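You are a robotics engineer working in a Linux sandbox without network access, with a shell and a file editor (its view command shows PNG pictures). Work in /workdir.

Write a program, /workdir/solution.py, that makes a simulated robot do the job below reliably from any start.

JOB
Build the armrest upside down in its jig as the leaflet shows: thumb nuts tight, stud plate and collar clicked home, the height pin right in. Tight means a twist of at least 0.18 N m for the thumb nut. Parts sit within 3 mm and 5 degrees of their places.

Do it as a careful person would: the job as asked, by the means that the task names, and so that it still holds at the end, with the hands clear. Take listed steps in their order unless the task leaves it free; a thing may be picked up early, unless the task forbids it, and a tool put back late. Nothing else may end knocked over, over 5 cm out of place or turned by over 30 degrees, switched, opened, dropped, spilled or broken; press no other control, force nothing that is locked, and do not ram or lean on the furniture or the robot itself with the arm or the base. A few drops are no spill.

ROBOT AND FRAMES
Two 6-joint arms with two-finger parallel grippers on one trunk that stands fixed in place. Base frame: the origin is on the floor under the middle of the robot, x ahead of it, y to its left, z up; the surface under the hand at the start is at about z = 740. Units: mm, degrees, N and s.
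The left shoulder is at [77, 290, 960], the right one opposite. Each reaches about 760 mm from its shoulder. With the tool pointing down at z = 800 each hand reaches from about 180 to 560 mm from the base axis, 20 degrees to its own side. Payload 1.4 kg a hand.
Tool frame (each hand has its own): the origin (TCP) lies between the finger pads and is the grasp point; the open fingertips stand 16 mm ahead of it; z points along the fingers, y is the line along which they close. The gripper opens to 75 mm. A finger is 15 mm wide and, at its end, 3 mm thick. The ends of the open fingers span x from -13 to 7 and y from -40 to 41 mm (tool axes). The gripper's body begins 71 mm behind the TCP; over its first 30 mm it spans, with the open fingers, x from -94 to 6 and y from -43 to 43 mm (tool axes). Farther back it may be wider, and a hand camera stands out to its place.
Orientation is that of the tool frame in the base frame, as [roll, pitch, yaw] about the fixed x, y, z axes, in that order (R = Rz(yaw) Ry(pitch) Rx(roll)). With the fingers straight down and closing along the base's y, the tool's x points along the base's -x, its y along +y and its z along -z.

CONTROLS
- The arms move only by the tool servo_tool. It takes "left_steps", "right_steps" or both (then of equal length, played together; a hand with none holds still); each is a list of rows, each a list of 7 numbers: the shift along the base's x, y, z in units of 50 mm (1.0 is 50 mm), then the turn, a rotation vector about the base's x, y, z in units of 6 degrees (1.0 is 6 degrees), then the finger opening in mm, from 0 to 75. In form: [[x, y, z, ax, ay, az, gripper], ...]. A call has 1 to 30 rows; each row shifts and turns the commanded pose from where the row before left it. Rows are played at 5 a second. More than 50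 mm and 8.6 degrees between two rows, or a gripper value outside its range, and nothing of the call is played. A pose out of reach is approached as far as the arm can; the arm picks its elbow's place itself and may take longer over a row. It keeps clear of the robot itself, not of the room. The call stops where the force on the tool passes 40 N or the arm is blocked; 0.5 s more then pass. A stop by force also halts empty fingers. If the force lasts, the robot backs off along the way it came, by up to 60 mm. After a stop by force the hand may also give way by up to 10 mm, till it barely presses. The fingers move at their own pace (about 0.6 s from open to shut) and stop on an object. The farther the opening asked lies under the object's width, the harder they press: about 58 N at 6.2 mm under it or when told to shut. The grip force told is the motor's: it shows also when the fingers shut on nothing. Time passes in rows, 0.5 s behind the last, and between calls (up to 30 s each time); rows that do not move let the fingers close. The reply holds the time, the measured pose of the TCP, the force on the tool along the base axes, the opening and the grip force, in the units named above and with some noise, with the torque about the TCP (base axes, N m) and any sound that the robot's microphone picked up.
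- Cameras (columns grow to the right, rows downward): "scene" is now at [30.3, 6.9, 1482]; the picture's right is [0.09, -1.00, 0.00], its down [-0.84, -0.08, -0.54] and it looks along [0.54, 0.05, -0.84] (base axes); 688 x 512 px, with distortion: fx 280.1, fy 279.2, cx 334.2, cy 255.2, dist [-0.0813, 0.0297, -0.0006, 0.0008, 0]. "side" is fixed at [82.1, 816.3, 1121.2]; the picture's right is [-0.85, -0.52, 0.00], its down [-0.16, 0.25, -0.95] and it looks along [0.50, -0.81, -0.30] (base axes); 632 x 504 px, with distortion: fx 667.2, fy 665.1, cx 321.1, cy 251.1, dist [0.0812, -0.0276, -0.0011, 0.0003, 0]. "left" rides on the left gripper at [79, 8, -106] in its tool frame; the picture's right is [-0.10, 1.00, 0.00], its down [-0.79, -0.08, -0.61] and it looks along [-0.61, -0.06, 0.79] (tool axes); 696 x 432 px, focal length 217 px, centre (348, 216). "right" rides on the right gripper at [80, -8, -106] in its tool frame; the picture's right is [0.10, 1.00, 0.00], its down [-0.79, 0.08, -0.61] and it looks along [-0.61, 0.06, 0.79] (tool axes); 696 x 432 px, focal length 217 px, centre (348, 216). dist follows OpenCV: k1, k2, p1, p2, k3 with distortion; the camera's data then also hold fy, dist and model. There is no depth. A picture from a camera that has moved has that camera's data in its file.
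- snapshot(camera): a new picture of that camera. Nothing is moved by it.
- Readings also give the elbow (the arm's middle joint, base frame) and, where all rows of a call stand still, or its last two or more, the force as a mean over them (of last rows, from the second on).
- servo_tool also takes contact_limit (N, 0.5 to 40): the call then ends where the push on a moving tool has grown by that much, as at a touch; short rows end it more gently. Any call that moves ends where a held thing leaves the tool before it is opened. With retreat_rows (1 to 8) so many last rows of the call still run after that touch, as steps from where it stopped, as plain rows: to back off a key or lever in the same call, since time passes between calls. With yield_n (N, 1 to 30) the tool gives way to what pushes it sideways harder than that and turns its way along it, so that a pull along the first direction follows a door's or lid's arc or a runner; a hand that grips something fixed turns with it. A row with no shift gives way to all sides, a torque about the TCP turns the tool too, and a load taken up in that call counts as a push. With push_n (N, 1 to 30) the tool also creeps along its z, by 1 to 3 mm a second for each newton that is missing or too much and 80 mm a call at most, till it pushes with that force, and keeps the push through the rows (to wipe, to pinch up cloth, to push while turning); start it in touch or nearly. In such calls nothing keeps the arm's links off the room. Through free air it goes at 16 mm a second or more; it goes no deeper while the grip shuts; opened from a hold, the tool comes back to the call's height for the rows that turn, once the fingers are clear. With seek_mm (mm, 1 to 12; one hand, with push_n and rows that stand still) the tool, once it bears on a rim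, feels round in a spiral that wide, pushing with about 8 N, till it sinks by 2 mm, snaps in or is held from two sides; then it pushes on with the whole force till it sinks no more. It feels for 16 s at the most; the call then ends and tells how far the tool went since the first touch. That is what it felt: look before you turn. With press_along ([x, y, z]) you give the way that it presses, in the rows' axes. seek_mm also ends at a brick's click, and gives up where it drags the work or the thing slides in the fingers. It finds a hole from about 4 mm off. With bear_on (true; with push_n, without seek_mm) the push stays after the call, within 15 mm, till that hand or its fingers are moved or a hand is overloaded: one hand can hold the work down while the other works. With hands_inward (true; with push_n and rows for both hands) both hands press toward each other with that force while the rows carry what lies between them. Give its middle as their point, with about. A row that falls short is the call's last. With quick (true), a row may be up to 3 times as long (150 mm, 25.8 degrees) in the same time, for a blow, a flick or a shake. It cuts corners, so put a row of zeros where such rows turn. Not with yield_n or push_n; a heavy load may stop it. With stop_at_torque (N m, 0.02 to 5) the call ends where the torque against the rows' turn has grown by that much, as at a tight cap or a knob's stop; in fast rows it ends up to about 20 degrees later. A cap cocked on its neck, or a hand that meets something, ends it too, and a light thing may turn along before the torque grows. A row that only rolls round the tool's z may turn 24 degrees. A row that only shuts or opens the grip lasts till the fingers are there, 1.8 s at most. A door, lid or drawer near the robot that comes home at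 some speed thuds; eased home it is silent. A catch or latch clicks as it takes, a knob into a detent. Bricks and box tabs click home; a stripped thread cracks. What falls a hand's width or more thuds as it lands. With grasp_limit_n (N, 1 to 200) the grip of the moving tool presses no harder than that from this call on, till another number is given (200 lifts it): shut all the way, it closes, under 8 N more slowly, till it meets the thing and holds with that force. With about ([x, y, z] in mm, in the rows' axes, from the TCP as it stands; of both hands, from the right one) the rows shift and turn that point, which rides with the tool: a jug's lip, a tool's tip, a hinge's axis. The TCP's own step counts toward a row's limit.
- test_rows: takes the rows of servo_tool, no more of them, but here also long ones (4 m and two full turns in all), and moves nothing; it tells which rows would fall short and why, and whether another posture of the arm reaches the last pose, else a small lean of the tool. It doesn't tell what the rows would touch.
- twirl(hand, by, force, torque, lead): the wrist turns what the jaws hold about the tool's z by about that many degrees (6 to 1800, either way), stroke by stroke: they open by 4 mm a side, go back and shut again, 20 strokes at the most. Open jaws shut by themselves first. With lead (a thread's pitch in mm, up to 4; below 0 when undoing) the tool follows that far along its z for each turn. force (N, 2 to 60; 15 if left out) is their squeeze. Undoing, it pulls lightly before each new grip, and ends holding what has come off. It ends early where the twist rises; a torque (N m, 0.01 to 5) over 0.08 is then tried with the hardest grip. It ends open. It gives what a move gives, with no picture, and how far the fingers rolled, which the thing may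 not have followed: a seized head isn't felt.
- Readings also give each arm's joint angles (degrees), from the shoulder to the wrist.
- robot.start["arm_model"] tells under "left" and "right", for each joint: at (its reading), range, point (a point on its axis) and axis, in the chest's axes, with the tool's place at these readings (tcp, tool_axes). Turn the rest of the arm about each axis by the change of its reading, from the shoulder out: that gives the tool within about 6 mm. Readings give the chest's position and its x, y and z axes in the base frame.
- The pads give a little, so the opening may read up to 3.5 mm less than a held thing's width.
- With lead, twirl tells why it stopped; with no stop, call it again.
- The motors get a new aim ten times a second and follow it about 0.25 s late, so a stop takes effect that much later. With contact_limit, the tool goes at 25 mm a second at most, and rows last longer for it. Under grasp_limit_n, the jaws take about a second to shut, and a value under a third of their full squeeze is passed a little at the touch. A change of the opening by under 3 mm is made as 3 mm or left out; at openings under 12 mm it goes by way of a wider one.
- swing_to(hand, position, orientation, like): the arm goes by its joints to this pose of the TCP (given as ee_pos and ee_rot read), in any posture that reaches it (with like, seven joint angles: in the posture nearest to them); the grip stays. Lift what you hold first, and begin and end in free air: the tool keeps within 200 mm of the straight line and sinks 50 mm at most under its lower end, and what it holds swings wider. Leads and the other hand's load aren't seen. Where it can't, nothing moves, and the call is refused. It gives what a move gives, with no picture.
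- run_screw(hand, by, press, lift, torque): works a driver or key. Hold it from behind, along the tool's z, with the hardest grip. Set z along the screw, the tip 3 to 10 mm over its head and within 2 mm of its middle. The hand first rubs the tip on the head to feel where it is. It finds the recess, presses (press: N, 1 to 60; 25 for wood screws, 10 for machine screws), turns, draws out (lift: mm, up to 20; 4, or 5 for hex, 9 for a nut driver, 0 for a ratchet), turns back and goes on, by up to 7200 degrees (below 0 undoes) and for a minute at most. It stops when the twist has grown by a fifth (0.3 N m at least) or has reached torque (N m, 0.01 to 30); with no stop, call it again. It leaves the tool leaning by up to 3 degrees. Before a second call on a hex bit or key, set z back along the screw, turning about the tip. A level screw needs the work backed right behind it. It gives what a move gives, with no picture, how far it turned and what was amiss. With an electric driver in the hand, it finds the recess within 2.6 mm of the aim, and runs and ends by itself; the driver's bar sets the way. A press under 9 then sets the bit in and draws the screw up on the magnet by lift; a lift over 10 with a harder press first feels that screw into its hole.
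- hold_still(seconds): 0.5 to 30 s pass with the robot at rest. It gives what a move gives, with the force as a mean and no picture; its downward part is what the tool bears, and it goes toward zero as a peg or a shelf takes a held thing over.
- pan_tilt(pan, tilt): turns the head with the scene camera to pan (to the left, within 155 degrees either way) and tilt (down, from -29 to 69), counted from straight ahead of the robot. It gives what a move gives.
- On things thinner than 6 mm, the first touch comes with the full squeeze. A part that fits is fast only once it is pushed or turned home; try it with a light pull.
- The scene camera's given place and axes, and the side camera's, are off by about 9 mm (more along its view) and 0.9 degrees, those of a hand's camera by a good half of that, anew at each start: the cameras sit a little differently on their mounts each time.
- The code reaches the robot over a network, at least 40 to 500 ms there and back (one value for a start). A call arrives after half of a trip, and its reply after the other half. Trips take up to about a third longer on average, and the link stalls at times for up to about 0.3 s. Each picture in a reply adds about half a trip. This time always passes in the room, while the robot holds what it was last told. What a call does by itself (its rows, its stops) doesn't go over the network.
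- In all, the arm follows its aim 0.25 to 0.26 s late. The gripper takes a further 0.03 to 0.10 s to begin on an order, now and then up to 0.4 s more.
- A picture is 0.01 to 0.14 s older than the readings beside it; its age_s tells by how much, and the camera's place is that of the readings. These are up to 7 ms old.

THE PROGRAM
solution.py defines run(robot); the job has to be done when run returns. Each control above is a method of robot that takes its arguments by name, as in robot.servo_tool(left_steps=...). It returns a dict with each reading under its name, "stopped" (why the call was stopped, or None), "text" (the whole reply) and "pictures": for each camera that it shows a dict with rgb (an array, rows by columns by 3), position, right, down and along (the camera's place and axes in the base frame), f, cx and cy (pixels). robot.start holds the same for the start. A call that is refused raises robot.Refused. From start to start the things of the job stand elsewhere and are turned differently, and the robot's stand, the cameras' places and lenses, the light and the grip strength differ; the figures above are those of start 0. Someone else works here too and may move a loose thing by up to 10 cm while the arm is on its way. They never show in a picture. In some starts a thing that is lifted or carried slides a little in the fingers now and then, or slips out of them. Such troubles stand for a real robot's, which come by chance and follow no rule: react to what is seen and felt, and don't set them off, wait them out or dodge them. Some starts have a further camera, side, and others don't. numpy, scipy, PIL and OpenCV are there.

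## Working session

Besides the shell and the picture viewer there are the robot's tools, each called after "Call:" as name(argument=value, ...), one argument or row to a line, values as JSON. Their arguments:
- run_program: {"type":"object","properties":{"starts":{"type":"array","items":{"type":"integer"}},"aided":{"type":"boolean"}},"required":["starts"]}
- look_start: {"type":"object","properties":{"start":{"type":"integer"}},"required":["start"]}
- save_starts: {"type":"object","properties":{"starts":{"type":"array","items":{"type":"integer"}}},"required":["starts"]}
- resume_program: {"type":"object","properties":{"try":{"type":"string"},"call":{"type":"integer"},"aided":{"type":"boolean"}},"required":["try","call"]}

Start 0 reads:
time: 0.0
left_ee_pos: [309.7, 128.6, 964.2]
left_ee_rot: [180.0, 0.4, 179.8]
left_contact_force: [-0.5, 0.4, 0.2]
left_torque: [0.02, -0.02, 0.02]
left_finger_gap: 74.9
left_grip_force: 0.1
left_joint angles: [30.4, 14.6, 0.0, 91.5, 73.5, 90.2, 30.2]
left_elbow: [135.1, 255.9, 1215.1]
right_ee_pos: [305.0, -135.9, 999.5]
right_ee_rot: [179.5, 0.1, -179.9]
right_contact_force: [-0.2, -0.4, -0.6]
right_torque: [0.05, 0.01, 0.0]
right_finger_gap: 74.9
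right_grip_force: 0.0
right_joint angles: [29.4, 13.1, 0.0, 85.5, 81.1, 89.6, 29.3]
right_elbow: [129.0, -261.2, 1217.0]
chest position: [-0.2, -0.1, 959.9]
chest axes: [[1.0, -0.0004, 0.0], [0.0004, 1.0, 0.0], [0.0, 0.0, 1.0]]
head pan, tilt: [5.2, 57.3]
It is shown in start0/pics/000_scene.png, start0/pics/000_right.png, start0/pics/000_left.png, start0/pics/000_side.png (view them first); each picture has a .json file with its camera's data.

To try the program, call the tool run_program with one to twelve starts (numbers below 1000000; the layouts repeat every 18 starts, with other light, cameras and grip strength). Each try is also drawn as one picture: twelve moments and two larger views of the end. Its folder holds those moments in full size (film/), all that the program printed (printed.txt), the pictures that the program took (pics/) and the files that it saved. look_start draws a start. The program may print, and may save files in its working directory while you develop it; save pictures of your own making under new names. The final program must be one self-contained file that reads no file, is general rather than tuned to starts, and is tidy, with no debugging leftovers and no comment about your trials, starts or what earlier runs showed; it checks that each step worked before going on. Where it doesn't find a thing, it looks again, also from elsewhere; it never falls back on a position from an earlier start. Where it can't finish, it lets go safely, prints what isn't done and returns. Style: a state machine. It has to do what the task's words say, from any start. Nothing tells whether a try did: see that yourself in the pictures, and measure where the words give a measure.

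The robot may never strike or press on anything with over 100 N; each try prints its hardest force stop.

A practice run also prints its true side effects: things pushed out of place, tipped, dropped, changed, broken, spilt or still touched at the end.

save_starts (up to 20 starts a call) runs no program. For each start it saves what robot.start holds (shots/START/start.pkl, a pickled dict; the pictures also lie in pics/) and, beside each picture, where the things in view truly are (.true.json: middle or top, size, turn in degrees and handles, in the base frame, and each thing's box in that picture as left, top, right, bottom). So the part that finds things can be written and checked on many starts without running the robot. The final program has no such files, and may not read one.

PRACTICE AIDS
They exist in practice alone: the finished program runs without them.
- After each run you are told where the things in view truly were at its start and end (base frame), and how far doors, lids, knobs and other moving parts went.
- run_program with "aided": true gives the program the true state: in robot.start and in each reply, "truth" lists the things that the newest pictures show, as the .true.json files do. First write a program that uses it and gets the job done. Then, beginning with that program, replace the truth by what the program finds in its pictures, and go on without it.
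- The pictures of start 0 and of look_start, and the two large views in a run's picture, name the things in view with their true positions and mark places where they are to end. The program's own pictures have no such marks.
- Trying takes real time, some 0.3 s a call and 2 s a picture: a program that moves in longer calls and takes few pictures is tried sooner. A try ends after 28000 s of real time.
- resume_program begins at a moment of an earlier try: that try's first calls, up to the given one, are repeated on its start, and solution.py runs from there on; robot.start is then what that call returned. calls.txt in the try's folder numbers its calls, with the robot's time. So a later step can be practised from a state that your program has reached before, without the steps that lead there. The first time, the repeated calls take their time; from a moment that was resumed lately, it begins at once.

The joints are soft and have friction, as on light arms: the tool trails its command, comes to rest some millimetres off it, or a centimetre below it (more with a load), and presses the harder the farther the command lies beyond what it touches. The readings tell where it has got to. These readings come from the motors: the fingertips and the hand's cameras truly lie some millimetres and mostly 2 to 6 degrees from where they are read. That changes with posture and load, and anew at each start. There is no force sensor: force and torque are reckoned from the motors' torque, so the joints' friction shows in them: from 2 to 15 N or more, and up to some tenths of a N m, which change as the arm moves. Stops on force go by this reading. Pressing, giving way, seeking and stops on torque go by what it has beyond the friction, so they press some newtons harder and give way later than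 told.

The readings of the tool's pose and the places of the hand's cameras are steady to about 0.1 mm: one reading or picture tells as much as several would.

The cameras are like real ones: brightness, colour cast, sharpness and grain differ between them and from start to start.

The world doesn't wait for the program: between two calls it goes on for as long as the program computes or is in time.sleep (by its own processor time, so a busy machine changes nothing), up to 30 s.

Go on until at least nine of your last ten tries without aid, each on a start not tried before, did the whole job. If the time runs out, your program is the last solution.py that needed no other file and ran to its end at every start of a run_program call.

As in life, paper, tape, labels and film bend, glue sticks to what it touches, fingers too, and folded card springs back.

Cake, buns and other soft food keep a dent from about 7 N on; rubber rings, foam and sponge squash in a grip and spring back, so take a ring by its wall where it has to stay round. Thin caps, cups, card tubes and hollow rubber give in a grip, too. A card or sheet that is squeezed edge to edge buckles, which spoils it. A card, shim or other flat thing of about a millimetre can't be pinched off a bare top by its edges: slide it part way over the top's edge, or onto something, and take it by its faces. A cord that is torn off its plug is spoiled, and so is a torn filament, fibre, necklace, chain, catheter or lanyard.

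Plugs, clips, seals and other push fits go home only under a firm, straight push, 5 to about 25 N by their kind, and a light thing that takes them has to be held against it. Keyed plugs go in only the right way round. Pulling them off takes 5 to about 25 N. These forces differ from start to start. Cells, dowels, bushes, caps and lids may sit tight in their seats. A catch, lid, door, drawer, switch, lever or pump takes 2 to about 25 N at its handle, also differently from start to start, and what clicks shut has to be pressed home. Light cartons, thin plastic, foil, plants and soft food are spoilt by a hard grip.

```bash
cd /workdir; ls -laR . | head -50; for f in start0/pics/*.json; do echo $f; cat $f; echo; done; nproc; free -g; python3 -V
```

```text
.:
total 16
drwxr-xr-x  4 agent agent 4096 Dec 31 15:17 .
drwxr-xr-x 22 root  root  4096 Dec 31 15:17 ..
drwxr-xr-x  2 agent agent 4096 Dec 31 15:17 pics
drwxr-xr-x  3 agent agent 4096 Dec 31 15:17 start0

./pics:
total 8
drwxr-xr-x 2 agent agent 4096 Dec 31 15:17 .
drwxr-xr-x 4 agent agent 4096 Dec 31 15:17 ..

./start0:
total 12
drwxr-xr-x 3 agent agent 4096 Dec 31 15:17 .
drwxr-xr-x 4 agent agent 4096 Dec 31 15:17 ..
drwxr-xr-x 2 agent agent 4096 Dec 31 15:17 pics

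./start0/pics:
total 1720
drwxr-xr-x 2 agent agent   4096 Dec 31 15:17 .
drwxr-xr-x 3 agent agent   4096 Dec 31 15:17 ..
-rw-r--r-- 1 agent agent    196 Jan  1  1970 000_left.json
-rw-r--r-- 1 agent agent 431672 Jan  1  1970 000_left.png
-rw-r--r-- 1 agent agent    197 Jan  1  1970 000_right.json
-rw-r--r-- 1 agent agent 428560 Jan  1  1970 000_right.png
-rw-r--r-- 1 agent agent    271 Jan  1  1970 000_scene.json
-rw-r--r-- 1 agent agent 428568 Jan  1  1970 000_scene.png
-rw-r--r-- 1 agent agent    272 Jan  1  1970 000_side.json
-rw-r--r-- 1 agent agent 441647 Jan  1  1970 000_side.png
start0/pics/000_left.json
{"position": [229.5, 136.4, 1071.4], "right": [0.1029, 0.9946, 0.0011], "down": [0.7826, -0.0816, 0.6172], "along": [0.614, -0.0627, -0.7868], "f": 217.1, "cx": 348.0, "cy": 216.0, "age_s": 0.121}
start0/pics/000_right.json
{"position": [225.1, -143.4, 1104.6], "right": [-0.0977, 0.9951, 0.0087], "down": [0.7857, 0.0717, 0.6145], "along": [0.6109, 0.0669, -0.7889], "f": 217.1, "cx": 348.0, "cy": 216.0, "age_s": 0.116}
start0/pics/000_scene.json
{"position": [30.3, 6.9, 1482.0], "right": [0.0897, -0.996, 0.0], "down": [-0.8381, -0.0755, -0.5403], "along": [0.5381, 0.0485, -0.8415], "f": 280.1, "cx": 334.2, "cy": 255.2, "fy": 279.2, "dist": [-0.0813, 0.0297, -0.0006, 0.0008, 0], "model": "radial", "age_s": 0.119}
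start0/pics/000_side.json
{"position": [82.1, 816.3, 1121.2], "right": [-0.8519, -0.5238, 0.0], "down": [-0.1558, 0.2534, -0.9547], "along": [0.5, -0.8133, -0.2975], "f": 667.2, "cx": 321.1, "cy": 251.1, "fy": 665.1, "dist": [0.0812, -0.0276, -0.0011, 0.0003, 0], "model": "radial", "age_s": 0.122}
2
               total        used        free      shared  buff/cache   available
Mem:               3           0           3           0           0           3
Swap:              0           0           0
Python 3.13.15
```

View /workdir/start0/pics/000_scene.png

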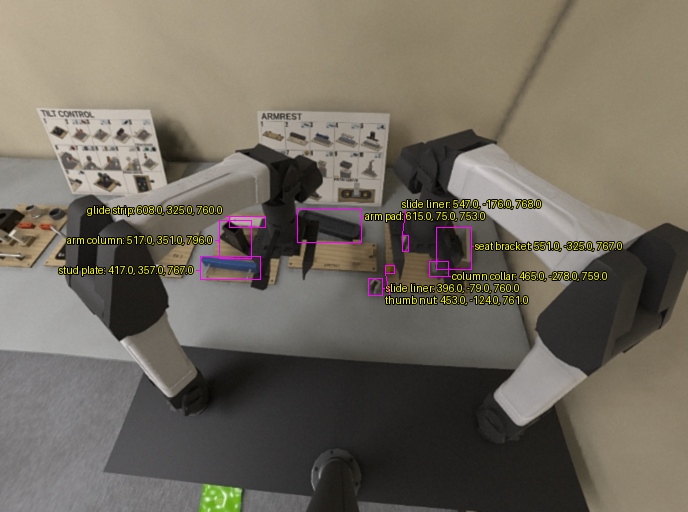

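View /workdir/start0/pics/000_right.png

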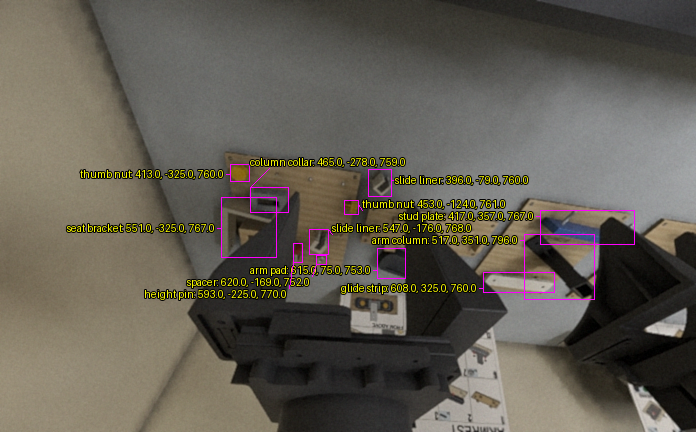

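View /workdir/start0/pics/000_left.png

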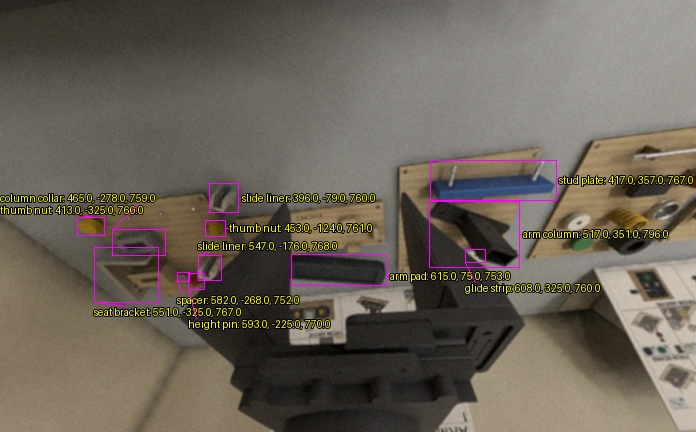

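View /workdir/start0/pics/000_side.png

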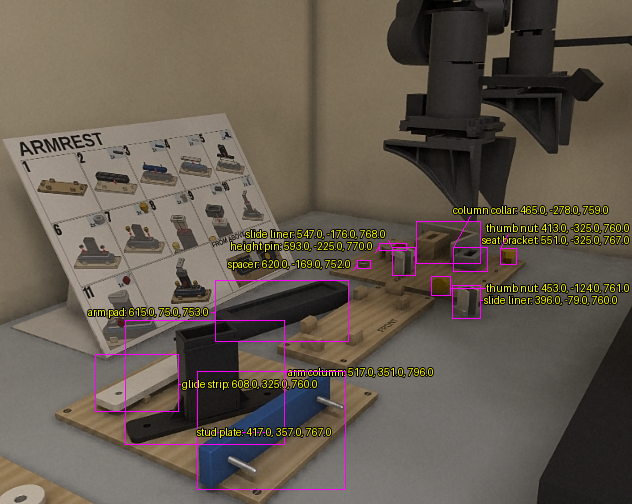

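Call:
save_starts(
  starts=[0,1,2,3,4,5,6,7,8,9,10,11,12,13,14,15,16,17],
)

```text
shots/0: start.pkl, pics/000_scene.true.json, pics/000_right.true.json, pics/000_left.true.json, pics/000_side.true.json
shots/1: start.pkl, pics/000_scene.true.json, pics/000_right.true.json, pics/000_left.true.json, pics/000_side.true.json
shots/2: start.pkl, pics/000_scene.true.json, pics/000_right.true.json, pics/000_left.true.json, pics/000_side.true.json
shots/3: start.pkl, pics/000_scene.true.json, pics/000_right.true.json, pics/000_left.true.json, pics/000_side.true.json
shots/4: start.pkl, pics/000_scene.true.json, pics/000_right.true.json, pics/000_left.true.json, pics/000_side.true.json
shots/5: start.pkl, pics/000_scene.true.json, pics/000_right.true.json, pics/000_left.true.json, pics/000_side.true.json
shots/6: start.pkl, pics/000_scene.true.json, pics/000_right.true.json, pics/000_left.true.json, pics/000_side.true.json
shots/7: start.pkl, pics/000_scene.true.json, pics/000_right.true.json, pics/000_left.true.json, pics/000_side.true.json
shots/8: start.pkl, pics/000_scene.true.json, pics/000_right.true.json, pics/000_left.true.json, pics/000_side.true.json
shots/9: start.pkl, pics/000_scene.true.json, pics/000_right.true.json, pics/000_left.true.json, pics/000_side.true.json
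shots/10: start.pkl, pics/000_scene.true.json, pics/000_right.true.json, pics/000_left.true.json, pics/000_side.true.json
shots/11: start.pkl, pics/000_scene.true.json, pics/000_right.true.json, pics/000_left.true.json, pics/000_side.true.json
shots/12: start.pkl, pics/000_scene.true.json, pics/000_right.true.json, pics/000_left.true.json, pics/000_side.true.json
shots/13: start.pkl, pics/000_scene.true.json, pics/000_right.true.json, pics/000_left.true.json, pics/000_side.true.json
shots/14: start.pkl, pics/000_scene.true.json, pics/000_right.true.json, pics/000_left.true.json, pics/000_side.true.json
shots/15: start.pkl, pics/000_scene.true.json, pics/000_right.true.json, pics/000_left.true.json, pics/000_side.true.json
shots/16: start.pkl, pics/000_scene.true.json, pics/000_right.true.json, pics/000_left.true.json, pics/000_side.true.json
shots/17: start.pkl, pics/000_scene.true.json, pics/000_right.true.json, pics/000_left.true.json, pics/000_side.true.json
```

```bash
cd /workdir; ls -R shots | head -40; cat shots/0/pics/*scene.true.json; pip list 2>/dev/null; which gcc g++ cc clang
```

```text
shots:
0
1
10
11
12
13
14
15
16
17
2
3
4
5
6
7
8
9

shots/0:
pics
start.pkl

shots/0/pics:
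000_left.json
000_left.png
000_left.true.json
000_right.json
000_right.png
000_right.true.json
000_scene.json
000_scene.png
000_scene.true.json
000_side.json
000_side.png
000_side.true.json

shots/1:
pics
{"time_s": 0.0, "things": [{"name": "arm pad", "centre": [615.0, 75.0, 753.0], "size": [220.0, 58.0, 26.0], "yaw": 73.0, "tilt": 0, "foot_top_z": [740.0, 766.0], "box": [297, 209, 361, 242]}, {"name": "glide strip", "centre": [608.0, 325.0, 760.0], "size": [170.0, 36.0, 8.0], "yaw": -91.0, "tilt": 0, "foot_top_z": [756.0, 764.0], "box": [229, 216, 265, 227]}, {"name": "arm column", "centre": [517.0, 351.0, 796.0], "size": [170.0, 36.0, 96.0], "yaw": -119.0, "tilt": 0, "foot_top_z": [748.0, 844.0], "box": [219, 220, 251, 258]}, {"name": "spacer", "centre": [582.0, -268.0, 752.0], "size": [22.0, 22.0, 8.0], "yaw": -125.0, "tilt": 0, "foot_top_z": [748.0, 756.0]}, {"name": "slide liner", "centre": [396.0, -79.0, 760.0], "size": [28.0, 30.0, 40.0], "yaw": -33.0, "tilt": 180, "foot_top_z": [740.0, 780.0], "box": [368, 278, 382, 295]}, {"name": "spacer", "centre": [620.0, -169.0, 752.0], "size": [22.0, 22.0, 8.0], "yaw": -123.0, "tilt": 0, "foot_top_z": [748.0, 756.0]}, {"name": "slide liner", "centre": [547.0, -176.0, 768.0], "size": [28.0, 30.0, 40.0], "yaw": -26.0, "tilt": 0, "foot_top_z": [748.0, 788.0], "box": [402, 235, 408, 251]}, {"name": "seat bracket", "centre": [551.0, -325.0, 767.0], "size": [38.0, 91.0, 135.0], "yaw": -8.0, "tilt": 90, "foot_top_z": [748.0, 786.0], "box": [436, 227, 471, 269]}, {"name": "height pin", "centre": [593.0, -225.0, 770.0], "size": [24.0, 24.0, 48.0], "yaw": -90.0, "tilt": 90, "foot_top_z": [756.0, 783.0]}, {"name": "stud plate", "centre": [417.0, 357.0, 767.0], "size": [178.0, 38.0, 48.0], "yaw": -94.0, "tilt": 90, "foot_top_z": [748.0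, 786.0], "box": [200, 256, 260, 279]}, {"name": "thumb nut", "centre": [453.0, -124.0, 761.0], "size": [26.0, 25.0, 24.0], "yaw": -2.0, "tilt": 90, "foot_top_z": [744.0, 777.0], "box": [385, 265, 394, 273]}, {"name": "thumb nut", "centre": [413.0, -325.0, 760.0], "size": [26.0, 25.0, 24.0], "yaw": -90.0, "tilt": 0, "foot_top_z": [748.0, 772.0]}, {"name": "column collar", "centre": [465.0, -278.0, 759.0], "size": [64.0, 38.0, 22.0], "yaw": -89.0, "tilt": 0, "foot_top_z": [748.0, 770.0], "box": [429, 261, 448, 276]}]}which: no gcc in (/usr/local/sbin:/usr/local/bin:/usr/sbin:/usr/bin:/sbin:/bin)
which: no g++ in (/usr/local/sbin:/usr/local/bin:/usr/sbin:/usr/bin:/sbin:/bin)
which: no cc in (/usr/local/sbin:/usr/local/bin:/usr/sbin:/usr/bin:/sbin:/bin)
which: no clang in (/usr/local/sbin:/usr/local/bin:/usr/sbin:/usr/bin:/sbin:/bin)
```

```bash
cd /workdir; python3 -c "
import pickle, json
s=pickle.load(open('shots/0/start.pkl','rb'))
for k,v in s.items():
    if k=='pictures':
        for c,p in v.items(): print(c, {a:(b if a!='rgb' else b.shape) for a,b in p.items()})
    else: print(k, v)
import numpy, scipy, cv2, PIL
print(numpy.__version__, scipy.__version__, cv2.__version__, PIL.__version__)
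"; python3 -c "
import sys,os
for p in sys.path:
    if os.path.isdir(p) and 'site' in p: print(os.listdir(p))
"
python3 -c "
import json,glob
for s in range(18):
    d={}
    for f in glob.glob(f'/workdir/shots/{s}/pics/*.true.json'):
        j=json.load(open(f))
        for t in j['things']:
            d[(t['name'],tuple(t['centre']))]=t
        extra={k:v for k,v in j.items() if k not in('things','time_s')}
    print('START',s, extra)
    for k in sorted(d): 
        t=d[k]; print('  ',t['name'],t['centre'],t['size'],t['yaw'],t['tilt'],t['foot_top_z'], {a:b for a,b in t.items() if a not in ('name','centre','size','yaw','tilt','foot_top_z','box')} or '')
"
```

```text
stopped None
text time: 0.0
left_ee_pos: [309.7, 128.6, 964.2]
left_ee_rot: [180.0, 0.4, 179.8]
left_contact_force: [-0.5, 0.4, 0.2]
left_torque: [0.02, -0.02, 0.02]
left_finger_gap: 74.9
left_grip_force: 0.1
left_joint angles: [30.4, 14.6, 0.0, 91.5, 73.5, 90.2, 30.2]
left_elbow: [135.1, 255.9, 1215.1]
right_ee_pos: [305.0, -135.9, 999.5]
right_ee_rot: [179.5, 0.1, -179.9]
right_contact_force: [-0.2, -0.4, -0.6]
right_torque: [0.05, 0.01, 0.0]
right_finger_gap: 74.9
right_grip_force: 0.0
right_joint angles: [29.4, 13.1, 0.0, 85.5, 81.1, 89.6, 29.3]
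right_elbow: [129.0, -261.2, 1217.0]
chest position: [-0.2, -0.1, 959.9]
chest axes: [[1.0, -0.0004, 0.0], [0.0004, 1.0, 0.0], [0.0, 0.0, 1.0]]
head pan, tilt: [5.2, 57.3]
time 0.0
left_ee_pos [309.7, 128.6, 964.2]
left_ee_rot [180.0, 0.4, 179.8]
left_contact_force [-0.5, 0.4, 0.2]
left_torque [0.02, -0.02, 0.02]
left_finger_gap 74.9
left_grip_force 0.1
left_joint angles [30.4, 14.6, 0.0, 91.5, 73.5, 90.2, 30.2]
left_elbow [135.1, 255.9, 1215.1]
right_ee_pos [305.0, -135.9, 999.5]
right_ee_rot [179.5, 0.1, -179.9]
right_contact_force [-0.2, -0.4, -0.6]
right_torque [0.05, 0.01, 0.0]
right_finger_gap 74.9
right_grip_force 0.0
right_joint angles [29.4, 13.1, 0.0, 85.5, 81.1, 89.6, 29.3]
right_elbow [129.0, -261.2, 1217.0]
chest position [-0.2, -0.1, 959.9]
chest axes [[1.0, -0.0004, 0.0], [0.0004, 1.0, 0.0], [0.0, 0.0, 1.0]]
head pan, tilt [5.2, 57.3]
scene {'position': array([  30.3,    6.9, 1482. ]), 'right': array([ 0.0897, -0.996 ,  0.    ]), 'down': array([-0.8381, -0.0755, -0.5403]), 'along': array([ 0.5381,  0.0485, -0.8415]), 'f': 280.1, 'cx': 334.2, 'cy': 255.2, 'fy': 279.2, 'dist': array([-0.0813,  0.0297, -0.0006,  0.0008,  0.    ]), 'model': 'radial', 'age_s': 0.119, 'rgb': (512, 688, 3)}
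right {'position': array([ 225.1, -143.4, 1104.6]), 'right': array([-0.0977,  0.9951,  0.0087]), 'down': array([0.7857, 0.0717, 0.6145]), 'along': array([ 0.6109,  0.0669, -0.7889]), 'f': 217.1, 'cx': 348.0, 'cy': 216.0, 'age_s': 0.116, 'rgb': (432, 696, 3)}
left {'position': array([ 229.5,  136.4, 1071.4]), 'right': array([0.1029, 0.9946, 0.0011]), 'down': array([ 0.7826, -0.0816,  0.6172]), 'along': array([ 0.614 , -0.0627, -0.7868]), 'f': 217.1, 'cx': 348.0, 'cy': 216.0, 'age_s': 0.121, 'rgb': (432, 696, 3)}
side {'position': array([  82.1,  816.3, 1121.2]), 'right': array([-0.8519, -0.5238,  0.    ]), 'down': array([-0.1558,  0.2534, -0.9547]), 'along': array([ 0.5   , -0.8133, -0.2975]), 'f': 667.2, 'cx': 321.1, 'cy': 251.1, 'fy': 665.1, 'dist': array([ 0.0812, -0.0276, -0.0011,  0.0003,  0.    ]), 'model': 'radial', 'age_s': 0.122, 'rgb': (504, 632, 3)}
arm_model {'left': {'at': [30.38, 14.61, 0.0, 91.55, 73.54, 90.23, 30.17], 'range': [[-148.0, 173.0], [-88.0, 118.0], [0.0, 0.0], [2.0, 175.0], [-88.0, 88.0], [2.0, 178.0], [-118.0, 118.0]], 'point': [[60.0, 300.0, -40.9], [77.2, 289.9, 0.0], [77.2, 289.9, 0.0], [134.7, 256.2, 255.5], [352.1, 128.7, 244.9], [386.5, 108.6, 171.1], [352.7, 128.6, 135.6]], 'axis': [[0.0, 0.0, -1.0], [0.5057, 0.8627, 0.0], [0.0, 0.0, 0.0], [0.5057, 0.8627, 0.0], [0.5057, 0.8627, 0.0], [0.8627, -0.5057, 0.0052], [-0.0065, -0.0008, 1.0]], 'slides': [False, False, False, False, False, False, False], 'tcp': [309.6, 128.9, 4.3], 'tool_axes': [[-1.0, 0.0036, -0.0065], [0.0036, 1.0, 0.0009], [0.0065, 0.0008, -1.0]]}, 'right': {'at': [29.43, 13.09, 0.0, 85.48, 81.07, 89.62, 29.32], 'range': [[-148.0, 173.0], [-88.0, 118.0], [0.0, 0.0], [2.0, 175.0], [-88.0, 88.0], [2.0, 178.0], [-118.0, 118.0]], 'point': [[60.0, -300.0, -40.9], [77.4, -290.1, 0.0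], [77.4, -290.1, 0.0], [129.5, -260.8, 257.1], [348.3, -137.3, 279.9], [383.1, -117.7, 206.2], [348.8, -136.8, 170.7]], 'axis': [[0.0, 0.0, 1.0], [-0.4914, 0.8709, 0.0], [0.0, 0.0, 0.0], [-0.4914, 0.8709, 0.0], [-0.4914, 0.8709, 0.0], [-0.8709, -0.4914, -0.0062], [0.0021, 0.0089, -1.0]], 'slides': [False, False, False, False, False, False, False], 'tcp': [305.0, -135.7, 39.6], 'tool_axes': [[-1.0, -0.0019, -0.0021], [-0.002, 1.0, 0.0089], [0.0021, 0.0089, -1.0]]}}
2.3.5 1.16.1 4.12.0 12.3.0
['numpy.libs', 'mujoco', 'glfw', 'absl', 'numpy', 'mujoco.libs', 'pyopengl-3.1.10.dist-info', 'scipy', 'scipy-1.16.1.dist-info', 'pillow-12.3.0.dist-info', 'fsspec-2024.12.0.dist-info', 'fsspec', 'numpy-2.3.5.dist-info', 'importlib_resources', 'absl_py-2.2.2.dist-info', 'etils', 'glfw-2.10.0.dist-info', 'OpenGL', 'zipp', 'mujoco-3.10.0.dist-info', '__pycache__', 'PIL', 'pillow.libs', 'etils-1.12.0.dist-info', 'typing_extensions-4.15.0.dist-info', 'typing_extensions.py', 'importlib_resources-6.4.4.dist-info', 'zipp-3.21.0.dist-info', 'scipy.libs']
START 0 {}
   arm column [517.0, 351.0, 796.0] [170.0, 36.0, 96.0] -119.0 0 [748.0, 844.0] 
   arm pad [615.0, 75.0, 753.0] [220.0, 58.0, 26.0] 73.0 0 [740.0, 766.0] 
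   column collar [465.0, -278.0, 759.0] [64.0, 38.0, 22.0] -89.0 0 [748.0, 770.0] 
   glide strip [608.0, 325.0, 760.0] [170.0, 36.0, 8.0] -91.0 0 [756.0, 764.0] 
   height pin [593.0, -225.0, 770.0] [24.0, 24.0, 48.0] -90.0 90 [756.0, 783.0] 
   seat bracket [551.0, -325.0, 767.0] [38.0, 91.0, 135.0] -8.0 90 [748.0, 786.0] 
   slide liner [396.0, -79.0, 760.0] [28.0, 30.0, 40.0] -33.0 180 [740.0, 780.0] 
   slide liner [547.0, -176.0, 768.0] [28.0, 30.0, 40.0] -26.0 0 [748.0, 788.0] 
   spacer [582.0, -268.0, 752.0] [22.0, 22.0, 8.0] -125.0 0 [748.0, 756.0] 
   spacer [620.0, -169.0, 752.0] [22.0, 22.0, 8.0] -123.0 0 [748.0, 756.0] 
   stud plate [417.0, 357.0, 767.0] [178.0, 38.0, 48.0] -94.0 90 [748.0, 786.0] 
   thumb nut [413.0, -325.0, 760.0] [26.0, 25.0, 24.0] -90.0 0 [748.0, 772.0] 
   thumb nut [453.0, -124.0, 761.0] [26.0, 25.0, 24.0] -2.0 90 [744.0, 777.0] 
START 1 {}
   arm column [533.0, 331.0, 796.0] [170.0, 36.0, 96.0] -91.0 0 [748.0, 844.0] 
   arm pad [629.0, 59.0, 753.0] [220.0, 58.0, 26.0] 93.0 0 [740.0, 766.0] 
   column collar [491.0, -288.0, 759.0] [64.0, 38.0, 22.0] 70.0 0 [748.0, 770.0] 
   glide strip [608.0, 325.0, 760.0] [170.0, 36.0, 8.0] -91.0 0 [756.0, 764.0] 
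   height pin [593.0, -225.0, 770.0] [24.0, 24.0, 48.0] -90.0 90 [756.0, 783.0] 
   seat bracket [609.0, -336.0, 767.0] [38.0, 91.0, 135.0] 115.0 90 [748.0, 786.0] 
   slide liner [517.0, -199.0, 768.0] [28.0, 30.0, 40.0] 23.0 0 [748.0, 788.0] 
   slide liner [616.0, -153.0, 768.0] [28.0, 30.0, 40.0] -43.0 0 [748.0, 788.0] 
   spacer [471.0, -146.0, 752.0] [22.0, 22.0, 8.0] -44.0 0 [748.0, 756.0] 
   spacer [518.0, -133.0, 752.0] [22.0, 22.0, 8.0] -50.0 0 [748.0, 756.0] 
   stud plate [417.0, 316.0, 767.0] [178.0, 38.0, 48.0] -76.0 90 [748.0, 786.0] 
   thumb nut [413.0, -325.0, 760.0] [26.0, 25.0, 24.0] -90.0 0 [748.0, 772.0] 
   thumb nut [413.0, -265.0, 760.0] [26.0, 25.0, 24.0] -90.0 0 [748.0, 772.0] 
START 2 {}
   arm column [502.0, 278.0, 796.0] [170.0, 36.0, 96.0] -93.0 0 [748.0, 844.0] 
   arm pad [303.0, -114.0, 753.0] [220.0, 58.0, 26.0] 49.0 0 [740.0, 766.0] 
   column collar [471.0, -283.0, 759.0] [64.0, 38.0, 22.0] -114.0 0 [748.0, 770.0] 
   glide strip [608.0, 275.0, 760.0] [170.0, 36.0, 8.0] -91.0 0 [756.0, 764.0] 
   height pin [593.0, -275.0, 770.0] [24.0, 24.0, 48.0] -90.0 90 [756.0, 783.0] 
   seat bracket [567.0, -57.0, 753.0] [38.0, 91.0, 135.0] -101.0 62 [681.0, 824.0] 
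   slide liner [497.0, -209.0, 768.0] [28.0, 30.0, 40.0] 142.0 0 [748.0, 788.0] 
   slide liner [609.0, -206.0, 768.0] [28.0, 30.0, 40.0] 77.0 0 [748.0, 788.0] 
   spacer [531.0, -288.0, 752.0] [22.0, 22.0, 8.0] -164.0 0 [748.0, 756.0] 
   spacer [548.0, -222.0, 752.0] [22.0, 22.0, 8.0] 81.0 0 [748.0, 756.0] 
   stud plate [439.0, 272.0, 772.0] [178.0, 38.0, 48.0] -93.0 0 [748.0, 796.0] 
   thumb nut [413.0, -375.0, 760.0] [26.0, 25.0, 24.0] -90.0 0 [748.0, 772.0] 
   thumb nut [413.0, -315.0, 760.0] [26.0, 25.0, 24.0] -90.0 0 [748.0, 772.0] 
START 3 {}
   arm column [521.0, 357.0, 796.0] [170.0, 36.0, 96.0] -64.0 0 [748.0, 844.0] 
   arm pad [677.0, 9.0, 753.0] [220.0, 58.0, 26.0] -88.0 0 [740.0, 766.0] 
   column collar [502.0, -269.0, 759.0] [64.0, 38.0, 22.0] -92.0 0 [748.0, 770.0] 
   glide strip [608.0, 325.0, 760.0] [170.0, 36.0, 8.0] -91.0 0 [756.0, 764.0] 
   height pin [593.0, -225.0, 770.0] [24.0, 24.0, 48.0] -90.0 90 [756.0, 783.0] 
   seat bracket [608.0, -360.0, 751.0] [38.0, 91.0, 135.0] -7.0 55 [674.0, 827.0] 
   slide liner [504.0, -153.0, 768.0] [28.0, 30.0, 40.0] -110.0 0 [748.0, 788.0] 
   slide liner [580.0, -165.0, 768.0] [28.0, 30.0, 40.0] -43.0 0 [748.0, 788.0] 
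   spacer [440.0, -158.0, 752.0] [22.0, 22.0, 8.0] -173.0 0 [748.0, 756.0] 
   spacer [487.0, -202.0, 752.0] [22.0, 22.0, 8.0] -1.0 0 [748.0, 756.0] 
   stud plate [428.0, 325.0, 772.0] [178.0, 38.0, 48.0] -90.0 0 [748.0, 796.0] 
   thumb nut [413.0, -265.0, 760.0] [26.0, 25.0, 24.0] -90.0 0 [748.0, 772.0] 
   thumb nut [441.0, -315.0, 760.0] [26.0, 25.0, 24.0] -58.0 0 [748.0, 772.0] 
START 4 {}
   arm column [531.0, 223.0, 796.0] [170.0, 36.0, 96.0] -95.0 0 [748.0, 844.0] 
   arm pad [298.0, -51.0, 753.0] [220.0, 58.0, 26.0] -80.0 0 [740.0, 766.0] 
   column collar [504.0, -377.0, 759.0] [64.0, 38.0, 22.0] -95.0 0 [748.0, 770.0] 
   glide strip [608.0, 225.0, 760.0] [170.0, 36.0, 8.0] -91.0 0 [756.0, 764.0] 
   height pin [593.0, -325.0, 770.0] [24.0, 24.0, 48.0] -90.0 90 [756.0, 783.0] 
   seat bracket [577.0, -438.0, 751.0] [38.0, 91.0, 135.0] 134.0 61 [678.0, 823.0] 
   slide liner [496.0, -290.0, 768.0] [28.0, 30.0, 40.0] -119.0 0 [748.0, 788.0] 
   slide liner [576.0, -260.0, 768.0] [28.0, 30.0, 40.0] 30.0 0 [748.0, 788.0] 
   spacer [528.0, -237.0, 752.0] [22.0, 22.0, 8.0] 166.0 0 [748.0, 756.0] 
   spacer [628.0, -260.0, 752.0] [22.0, 22.0, 8.0] -39.0 0 [748.0, 756.0] 
   stud plate [422.0, 226.0, 767.0] [178.0, 38.0, 48.0] 116.0 90 [748.0, 786.0] 
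   thumb nut [413.0, -425.0, 760.0] [26.0, 25.0, 24.0] -90.0 0 [748.0, 772.0] 
   thumb nut [413.0, -365.0, 760.0] [26.0, 25.0, 24.0] -90.0 0 [748.0, 772.0] 
START 5 {}
   arm column [532.0, 324.0, 796.0] [170.0, 36.0, 96.0] -97.0 0 [748.0, 844.0] 
   arm pad [634.0, 40.0, 753.0] [220.0, 58.0, 26.0] -97.0 0 [740.0, 766.0] 
   column collar [487.0, -233.0, 759.0] [64.0, 38.0, 22.0] -105.0 0 [748.0, 770.0] 
   glide strip [608.0, 325.0, 760.0] [170.0, 36.0, 8.0] -91.0 0 [756.0, 764.0] 
   height lever [413.0, 645.0, 771.0] [18.0, 22.0, 172.0] 180.0 90 [762.0, 780.0] 
   height pin [593.0, -225.0, 770.0] [24.0, 24.0, 48.0] -90.0 90 [756.0, 783.0] 
   lever paddle [473.0, 624.0, 768.0] [14.0, 34.0, 52.0] 90.0 91 [761.0, 775.0] 
   seat bracket [613.0, -131.0, 760.0] [38.0, 91.0, 135.0] 75.0 77 [712.0, 808.0] 
   slide liner [520.0, -198.0, 760.0] [28.0, 30.0, 40.0] -30.0 81 [743.0, 777.0] 
   slide liner [592.0, -323.0, 768.0] [28.0, 30.0, 40.0] 76.0 0 [748.0, 788.0] 
   spacer [477.0, -157.0, 752.0] [22.0, 22.0, 8.0] 168.0 0 [748.0, 756.0] 
   spacer [544.0, -236.0, 752.0] [22.0, 22.0, 8.0] -93.0 0 [748.0, 756.0] 
   spring guide [543.0, 550.0, 756.0] [36.0, 34.0, 16.0] -90.0 0 [748.0, 764.0] 
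   stud plate [436.0, 330.0, 772.0] [178.0, 38.0, 48.0] -91.0 0 [748.0, 796.0] 
   thumb nut [413.0, -325.0, 760.0] [26.0, 25.0, 24.0] -90.0 0 [748.0, 772.0] 
   thumb nut [413.0, -265.0, 760.0] [26.0, 25.0, 24.0] -90.0 0 [748.0, 772.0] 
START 6 {}
   arm column [591.0, 303.0, 796.0] [170.0, 36.0, 96.0] -84.0 0 [748.0, 844.0] 
   arm pad [364.0, -2.0, 753.0] [220.0, 58.0, 26.0] -137.0 0 [740.0, 766.0] 
   column collar [551.0, -289.0, 759.0] [64.0, 38.0, 22.0] -94.0 0 [748.0, 770.0] 
   glide strip [658.0, 275.0, 760.0] [170.0, 36.0, 8.0] -91.0 0 [756.0, 764.0] 
   height pin [643.0, -275.0, 770.0] [24.0, 24.0, 48.0] -90.0 90 [756.0, 783.0] 
   seat bracket [666.0, -177.0, 764.0] [38.0, 91.0, 135.0] -67.0 90 [740.0, 787.0] 
   slide liner [481.0, -189.0, 768.0] [28.0, 30.0, 40.0] -141.0 0 [748.0, 788.0] 
   slide liner [559.0, -216.0, 768.0] [28.0, 30.0, 40.0] 77.0 0 [748.0, 788.0] 
   spacer [483.0, -255.0, 752.0] [22.0, 22.0, 8.0] 41.0 0 [748.0, 756.0] 
   spacer [618.0, -220.0, 752.0] [22.0, 22.0, 8.0] 93.0 0 [748.0, 756.0] 
   stud plate [465.0, 229.0, 767.0] [178.0, 38.0, 48.0] 81.0 90 [748.0, 786.0] 
   thumb nut [463.0, -375.0, 760.0] [26.0, 25.0, 24.0] -90.0 0 [748.0, 772.0] 
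   thumb nut [463.0, -315.0, 760.0] [26.0, 25.0, 24.0] -90.0 0 [748.0, 772.0] 
START 7 {}
   arm column [522.0, 225.0, 796.0] [170.0, 36.0, 96.0] -92.0 0 [748.0, 844.0] 
   arm pad [335.0, -56.0, 753.0] [220.0, 58.0, 26.0] 71.0 0 [740.0, 766.0] 
   column collar [488.0, -376.0, 759.0] [64.0, 38.0, 22.0] -66.0 0 [748.0, 770.0] 
   glide strip [608.0, 225.0, 760.0] [170.0, 36.0, 8.0] -91.0 0 [756.0, 764.0] 
   height pin [593.0, -325.0, 770.0] [24.0, 24.0, 48.0] -90.0 90 [756.0, 783.0] 
   seat bracket [684.0, -482.0, 767.0] [38.0, 91.0, 135.0] 57.0 97 [740.0, 794.0] 
   slide liner [414.0, -281.0, 768.0] [28.0, 30.0, 40.0] -132.0 0 [748.0, 788.0] 
   slide liner [585.0, -373.0, 768.0] [28.0, 30.0, 40.0] -86.0 0 [748.0, 788.0] 
   spacer [572.0, -245.0, 752.0] [22.0, 22.0, 8.0] -29.0 0 [748.0, 756.0] 
   spacer [664.0, -282.0, 749.0] [22.0, 22.0, 8.0] -108.0 33 [738.0, 760.0] 
   stud plate [459.0, 214.0, 767.0] [178.0, 38.0, 48.0] 86.0 90 [748.0, 786.0] 
   thumb nut [422.0, -392.0, 760.0] [26.0, 25.0, 24.0] 82.0 0 [748.0, 772.0] 
   thumb nut [478.0, -267.0, 760.0] [26.0, 25.0, 24.0] 48.0 0 [748.0, 772.0] 
START 8 {}
   arm column [573.0, 249.0, 796.0] [170.0, 36.0, 96.0] -109.0 0 [748.0, 844.0] 
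   arm pad [702.0, -22.0, 753.0] [220.0, 58.0, 26.0] -105.0 0 [740.0, 766.0] 
   column collar [529.0, -353.0, 759.0] [64.0, 38.0, 22.0] -97.0 0 [748.0, 770.0] 
   glide strip [658.0, 275.0, 760.0] [170.0, 36.0, 8.0] -91.0 0 [756.0, 764.0] 
   height lever [463.0, 595.0, 771.0] [18.0, 22.0, 172.0] 180.0 90 [762.0, 780.0] 
   height pin [643.0, -275.0, 770.0] [24.0, 24.0, 48.0] -90.0 90 [756.0, 783.0] 
   lever paddle [523.0, 574.0, 768.0] [14.0, 34.0, 52.0] 90.0 91 [761.0, 775.0] 
   seat bracket [455.0, -103.0, 764.0] [38.0, 91.0, 135.0] 127.0 94 [740.0, 788.0] 
   slide liner [521.0, -270.0, 768.0] [28.0, 30.0, 40.0] 117.0 0 [748.0, 788.0] 
   slide liner [525.0, -219.0, 768.0] [28.0, 30.0, 40.0] 81.0 0 [748.0, 788.0] 
   spacer [475.0, -219.0, 752.0] [22.0, 22.0, 8.0] -146.0 0 [748.0, 756.0] 
   spacer [575.0, -271.0, 752.0] [22.0, 22.0, 8.0] 132.0 0 [748.0, 756.0] 
   spring guide [593.0, 500.0, 756.0] [36.0, 34.0, 16.0] -90.0 0 [748.0, 764.0] 
   stud plate [485.0, 329.0, 767.0] [178.0, 38.0, 48.0] 87.0 90 [748.0, 786.0] 
   thumb nut [463.0, -375.0, 760.0] [26.0, 25.0, 24.0] -90.0 0 [748.0, 772.0] 
   thumb nut [463.0, -315.0, 760.0] [26.0, 25.0, 24.0] -90.0 0 [748.0, 772.0] 
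START 9 {}
   arm column [534.0, 327.0, 796.0] [170.0, 36.0, 96.0] 94.0 0 [748.0, 844.0] 
   arm pad [619.0, 51.0, 753.0] [220.0, 58.0, 26.0] 81.0 0 [740.0, 766.0] 
   column collar [501.0, -303.0, 759.0] [64.0, 38.0, 22.0] -85.0 0 [748.0, 770.0] 
   glide strip [608.0, 325.0, 760.0] [170.0, 36.0, 8.0] -91.0 0 [756.0, 764.0] 
   height pin [593.0, -225.0, 770.0] [24.0, 24.0, 48.0] -90.0 90 [756.0, 783.0] 
   seat bracket [627.0, -351.0, 751.0] [38.0, 91.0, 135.0] -151.0 61 [678.0, 823.0] 
   slide liner [467.0, -225.0, 768.0] [28.0, 30.0, 40.0] -166.0 0 [748.0, 788.0] 
   slide liner [548.0, -138.0, 768.0] [28.0, 30.0, 40.0] -159.0 0 [748.0, 788.0] 
   spacer [496.0, -163.0, 752.0] [22.0, 22.0, 8.0] 153.0 0 [748.0, 756.0] 
   spacer [518.0, -216.0, 752.0] [22.0, 22.0, 8.0] -177.0 0 [748.0, 756.0] 
   stud plate [462.0, 324.0, 772.0] [178.0, 38.0, 48.0] -98.0 0 [748.0, 796.0] 
   thumb nut [413.0, -325.0, 760.0] [26.0, 25.0, 24.0] -90.0 0 [748.0, 772.0] 
   thumb nut [423.0, -256.0, 759.0] [26.0, 25.0, 24.0] -171.0 64 [739.0, 779.0] 
START 10 {}
   arm column [515.0, 226.0, 796.0] [170.0, 36.0, 96.0] -84.0 0 [748.0, 844.0] 
   arm pad [611.0, -77.0, 753.0] [220.0, 58.0, 26.0] -88.0 0 [740.0, 766.0] 
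   column collar [485.0, -405.0, 759.0] [64.0, 38.0, 22.0] -95.0 0 [748.0, 770.0] 
   glide strip [608.0, 225.0, 760.0] [170.0, 36.0, 8.0] -91.0 0 [756.0, 764.0] 
   height pin [585.0, -326.0, 770.0] [24.0, 24.0, 48.0] -89.0 92 [755.0, 785.0] 
   seat bracket [668.0, -329.0, 767.0] [38.0, 91.0, 135.0] 168.0 90 [748.0, 786.0] 
   slide liner [439.0, -317.0, 768.0] [28.0, 30.0, 40.0] 16.0 0 [748.0, 788.0] 
   slide liner [509.0, -279.0, 768.0] [28.0, 30.0, 40.0] 42.0 0 [748.0, 788.0] 
   spacer [446.0, -267.0, 752.0] [22.0, 22.0, 8.0] 154.0 0 [748.0, 756.0] 
   spacer [595.0, -406.0, 752.0] [22.0, 22.0, 8.0] 125.0 0 [748.0, 756.0] 
   stud plate [443.0, 224.0, 772.0] [178.0, 38.0, 48.0] -89.0 0 [748.0, 796.0] 
   thumb nut [346.0, -460.0, 753.0] [26.0, 25.0, 24.0] -134.0 90 [735.0, 770.0] 
   thumb nut [413.0, -365.0, 760.0] [26.0, 25.0, 24.0] -90.0 0 [748.0, 772.0] 
START 11 {}
   arm column [511.0, 267.0, 796.0] [170.0, 36.0, 96.0] -91.0 0 [748.0, 844.0] 
   arm pad [317.0, 5.0, 753.0] [220.0, 58.0, 26.0] -30.0 0 [740.0, 766.0] 
   column collar [475.0, -318.0, 759.0] [64.0, 38.0, 22.0] 157.0 0 [748.0, 770.0] 
   glide strip [608.0, 275.0, 760.0] [170.0, 36.0, 8.0] -91.0 0 [756.0, 764.0] 
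   height pin [593.0, -275.0, 770.0] [24.0, 24.0, 48.0] -90.0 90 [756.0, 783.0] 
   seat bracket [523.0, -384.0, 762.0] [38.0, 91.0, 135.0] 33.0 46 [682.0, 841.0] 
   slide liner [588.0, -228.0, 768.0] [28.0, 30.0, 40.0] -9.0 0 [748.0, 788.0] 
   slide liner [595.0, -329.0, 768.0] [28.0, 30.0, 40.0] 146.0 0 [748.0, 788.0] 
   spacer [460.0, -201.0, 752.0] [22.0, 22.0, 8.0] -103.0 0 [748.0, 756.0] 
   spacer [528.0, -266.0, 752.0] [22.0, 22.0, 8.0] 164.0 0 [748.0, 756.0] 
   stud plate [442.0, 275.0, 772.0] [178.0, 38.0, 48.0] -94.0 0 [748.0, 796.0] 
   thumb nut [413.0, -315.0, 760.0] [26.0, 25.0, 24.0] -90.0 0 [748.0, 772.0] 
   thumb nut [477.0, -260.0, 760.0] [26.0, 25.0, 24.0] 79.0 0 [748.0, 772.0] 
START 12 {}
   arm column [524.0, 329.0, 796.0] [170.0, 36.0, 96.0] -100.0 0 [748.0, 844.0] 
   arm pad [287.0, 6.0, 753.0] [220.0, 58.0, 26.0] 36.0 0 [740.0, 766.0] 
   column collar [506.0, -313.0, 759.0] [64.0, 38.0, 22.0] 95.0 0 [748.0, 770.0] 
   glide strip [608.0, 325.0, 760.0] [170.0, 36.0, 8.0] -91.0 0 [756.0, 764.0] 
   height pin [593.0, -225.0, 770.0] [24.0, 24.0, 48.0] -90.0 90 [756.0, 783.0] 
   seat bracket [639.0, -302.0, 764.0] [38.0, 91.0, 135.0] -172.0 90 [740.0, 787.0] 
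   slide liner [430.0, -222.0, 768.0] [28.0, 30.0, 40.0] -8.0 0 [748.0, 788.0] 
   slide liner [551.0, -160.0, 768.0] [28.0, 30.0, 40.0] -8.0 0 [748.0, 788.0] 
   spacer [494.0, -162.0, 752.0] [22.0, 22.0, 8.0] -26.0 0 [748.0, 756.0] 
   spacer [627.0, -181.0, 752.0] [22.0, 22.0, 8.0] -68.0 0 [748.0, 756.0] 
   stud plate [447.0, 320.0, 772.0] [178.0, 38.0, 48.0] -89.0 0 [748.0, 796.0] 
   thumb nut [413.0, -325.0, 760.0] [26.0, 25.0, 24.0] -90.0 0 [748.0, 772.0] 
   thumb nut [494.0, -213.0, 760.0] [26.0, 25.0, 24.0] 91.0 0 [748.0, 772.0] 
START 13 {}
   arm column [513.0, 273.0, 796.0] [170.0, 36.0, 96.0] 96.0 0 [748.0, 844.0] 
   arm pad [612.0, -7.0, 753.0] [220.0, 58.0, 26.0] -85.0 0 [740.0, 766.0] 
   column collar [494.0, -335.0, 759.0] [64.0, 38.0, 22.0] -85.0 0 [748.0, 770.0] 
   glide strip [608.0, 275.0, 760.0] [170.0, 36.0, 8.0] -91.0 0 [756.0, 764.0] 
   height lever [413.0, 595.0, 771.0] [18.0, 22.0, 172.0] 180.0 90 [762.0, 780.0] 
   height pin [593.0, -275.0, 770.0] [24.0, 24.0, 48.0] -90.0 90 [756.0, 783.0] 
   lever paddle [473.0, 574.0, 768.0] [14.0, 34.0, 52.0] 90.0 91 [761.0, 775.0] 
   seat bracket [655.0, -305.0, 767.0] [38.0, 91.0, 135.0] -166.0 97 [740.0, 793.0] 
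   slide liner [432.0, -218.0, 768.0] [28.0, 30.0, 40.0] 88.0 0 [748.0, 788.0] 
   slide liner [562.0, -207.0, 768.0] [28.0, 30.0, 40.0] 7.0 0 [748.0, 788.0] 
   spacer [487.0, -227.0, 752.0] [22.0, 22.0, 8.0] 1.0 0 [748.0, 756.0] 
   spacer [535.0, -269.0, 752.0] [22.0, 22.0, 8.0] -131.0 0 [748.0, 756.0] 
   spring guide [543.0, 500.0, 756.0] [36.0, 34.0, 16.0] -90.0 0 [748.0, 764.0] 
   stud plate [428.0, 273.0, 772.0] [178.0, 38.0, 48.0] -90.0 0 [748.0, 796.0] 
   thumb nut [413.0, -375.0, 760.0] [26.0, 25.0, 24.0] -90.0 0 [748.0, 772.0] 
   thumb nut [413.0, -315.0, 760.0] [26.0, 25.0, 24.0] -90.0 0 [748.0, 772.0] 
START 14 {}
   arm column [511.0, 267.0, 796.0] [170.0, 36.0, 96.0] 98.0 0 [748.0, 844.0] 
   arm pad [349.0, -16.0, 753.0] [220.0, 58.0, 26.0] -88.0 0 [740.0, 766.0] 
   column collar [471.0, -309.0, 759.0] [64.0, 38.0, 22.0] -93.0 0 [748.0, 770.0] 
   glide strip [608.0, 275.0, 760.0] [170.0, 36.0, 8.0] -91.0 0 [756.0, 764.0] 
   height pin [593.0, -275.0, 770.0] [24.0, 24.0, 48.0] -90.0 90 [756.0, 783.0] 
   seat bracket [561.0, -368.0, 753.0] [38.0, 91.0, 135.0] -1.0 53 [676.0, 830.0] 
   slide liner [523.0, -201.0, 768.0] [28.0, 30.0, 40.0] -41.0 0 [748.0, 788.0] 
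   slide liner [595.0, -216.0, 768.0] [28.0, 30.0, 40.0] -91.0 0 [748.0, 788.0] 
   spacer [474.0, -228.0, 752.0] [22.0, 22.0, 8.0] 82.0 0 [748.0, 756.0] 
   spacer [627.0, -344.0, 752.0] [22.0, 22.0, 8.0] -172.0 0 [748.0, 756.0] 
   stud plate [429.0, 279.0, 772.0] [178.0, 38.0, 48.0] -89.0 0 [748.0, 796.0] 
   thumb nut [413.0, -375.0, 760.0] [26.0, 25.0, 24.0] -90.0 0 [748.0, 772.0] 
   thumb nut [425.0, -241.0, 760.0] [26.0, 25.0, 24.0] -142.0 0 [748.0, 772.0] 
START 15 {}
   arm column [592.0, 276.0, 796.0] [170.0, 36.0, 96.0] -92.0 0 [748.0, 844.0] 
   arm pad [373.0, 33.0, 753.0] [220.0, 58.0, 26.0] -132.0 0 [740.0, 766.0] 
   column collar [545.0, -302.0, 759.0] [64.0, 38.0, 22.0] -101.0 0 [748.0, 770.0] 
   glide strip [658.0, 275.0, 760.0] [170.0, 36.0, 8.0] -91.0 0 [756.0, 764.0] 
   height lever [463.0, 595.0, 771.0] [18.0, 22.0, 172.0] 180.0 90 [762.0, 780.0] 
   height pin [643.0, -275.0, 770.0] [24.0, 24.0, 48.0] -90.0 90 [756.0, 783.0] 
   pin cap [527.0, 652.0, 768.0] [18.0, 18.0, 16.0] -170.0 86 [755.0, 780.0] 
   seat bracket [453.0, -113.0, 751.0] [38.0, 91.0, 135.0] 17.0 61 [678.0, 823.0] 
   slide liner [519.0, -229.0, 768.0] [28.0, 30.0, 40.0] -47.0 0 [748.0, 788.0] 
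   slide liner [542.0, -152.0, 760.0] [28.0, 30.0, 40.0] -107.0 0 [740.0, 780.0] 
   spacer [460.0, -271.0, 752.0] [22.0, 22.0, 8.0] -80.0 0 [748.0, 756.0] 
   spacer [629.0, -210.0, 752.0] [22.0, 22.0, 8.0] 63.0 0 [748.0, 756.0] 
   spring guide [593.0, 500.0, 756.0] [36.0, 34.0, 16.0] -90.0 0 [748.0, 764.0] 
   stud plate [500.0, 275.0, 772.0] [178.0, 38.0, 48.0] -82.0 0 [748.0, 796.0] 
   thumb nut [415.0, -348.0, 752.0] [26.0, 25.0, 24.0] -109.0 180 [740.0, 764.0] 
   thumb nut [463.0, -375.0, 760.0] [26.0, 25.0, 24.0] -90.0 0 [748.0, 772.0] 
START 16 {}
   arm column [534.0, 274.0, 796.0] [170.0, 36.0, 96.0] -85.0 0 [748.0, 844.0] 
   arm pad [314.0, -67.0, 753.0] [220.0, 58.0, 26.0] -6.0 0 [740.0, 766.0] 
   column collar [465.0, -342.0, 759.0] [64.0, 38.0, 22.0] -95.0 0 [748.0, 770.0] 
   glide strip [608.0, 275.0, 760.0] [170.0, 36.0, 8.0] -91.0 0 [756.0, 764.0] 
   height pin [593.0, -275.0, 770.0] [24.0, 24.0, 48.0] -90.0 90 [756.0, 783.0] 
   seat bracket [639.0, -385.0, 747.0] [38.0, 91.0, 135.0] 124.0 58 [672.0, 821.0] 
   slide liner [466.0, -268.0, 768.0] [28.0, 30.0, 40.0] 169.0 0 [748.0, 788.0] 
   slide liner [513.0, -220.0, 768.0] [28.0, 30.0, 40.0] 86.0 0 [748.0, 788.0] 
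   spacer [445.0, -209.0, 752.0] [22.0, 22.0, 8.0] 114.0 0 [748.0, 756.0] 
   spacer [583.0, -226.0, 752.0] [22.0, 22.0, 8.0] 5.0 0 [748.0, 756.0] 
   stud plate [450.0, 268.0, 767.0] [178.0, 38.0, 48.0] -98.0 90 [748.0, 786.0] 
   thumb nut [413.0, -375.0, 760.0] [26.0, 25.0, 24.0] -90.0 0 [748.0, 772.0] 
   thumb nut [413.0, -315.0, 760.0] [26.0, 25.0, 24.0] -90.0 0 [748.0, 772.0] 
START 17 {}
   arm column [672.0, -41.0, 796.0] [170.0, 36.0, 96.0] 45.0 0 [748.0, 844.0] 
   arm pad [337.0, -187.0, 753.0] [220.0, 58.0, 26.0] 63.0 0 [740.0, 766.0] 
   column collar [239.0, -449.0, 759.0] [64.0, 38.0, 22.0] -101.0 0 [748.0, 770.0] 
   glide strip [730.0, -129.0, 760.0] [170.0, 36.0, 8.0] -136.0 0 [756.0, 764.0] 
   height pin [332.0, -508.0, 770.0] [24.0, 24.0, 48.0] -135.0 90 [756.0, 783.0] 
   leaflet [607.0, -491.0, 873.0] [420.0, 193.0, 265.0] -133.0 0 [740.0, 1005.0] 
   seat bracket [246.0, -602.0, 751.0] [38.0, 91.0, 135.0] 84.0 61 [678.0, 823.0] 
   slide liner [303.0, -389.0, 768.0] [28.0, 30.0, 40.0] -56.0 0 [748.0, 788.0] 
   slide liner [395.0, -479.0, 768.0] [28.0, 30.0, 40.0] 29.0 0 [748.0, 788.0] 
   spacer [248.0, -329.0, 752.0] [22.0, 22.0, 8.0] -137.0 0 [748.0, 756.0] 
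   spacer [341.0, -424.0, 752.0] [22.0, 22.0, 8.0] 98.0 0 [748.0, 756.0] 
   stud plate [603.0, -2.0, 772.0] [178.0, 38.0, 48.0] -135.0 0 [748.0, 796.0] 
   thumb nut [133.0, -451.0, 760.0] [26.0, 25.0, 24.0] -135.0 0 [748.0, 772.0] 
   thumb nut [205.0, -348.0, 760.0] [26.0, 25.0, 24.0] 169.0 0 [748.0, 772.0] 
```

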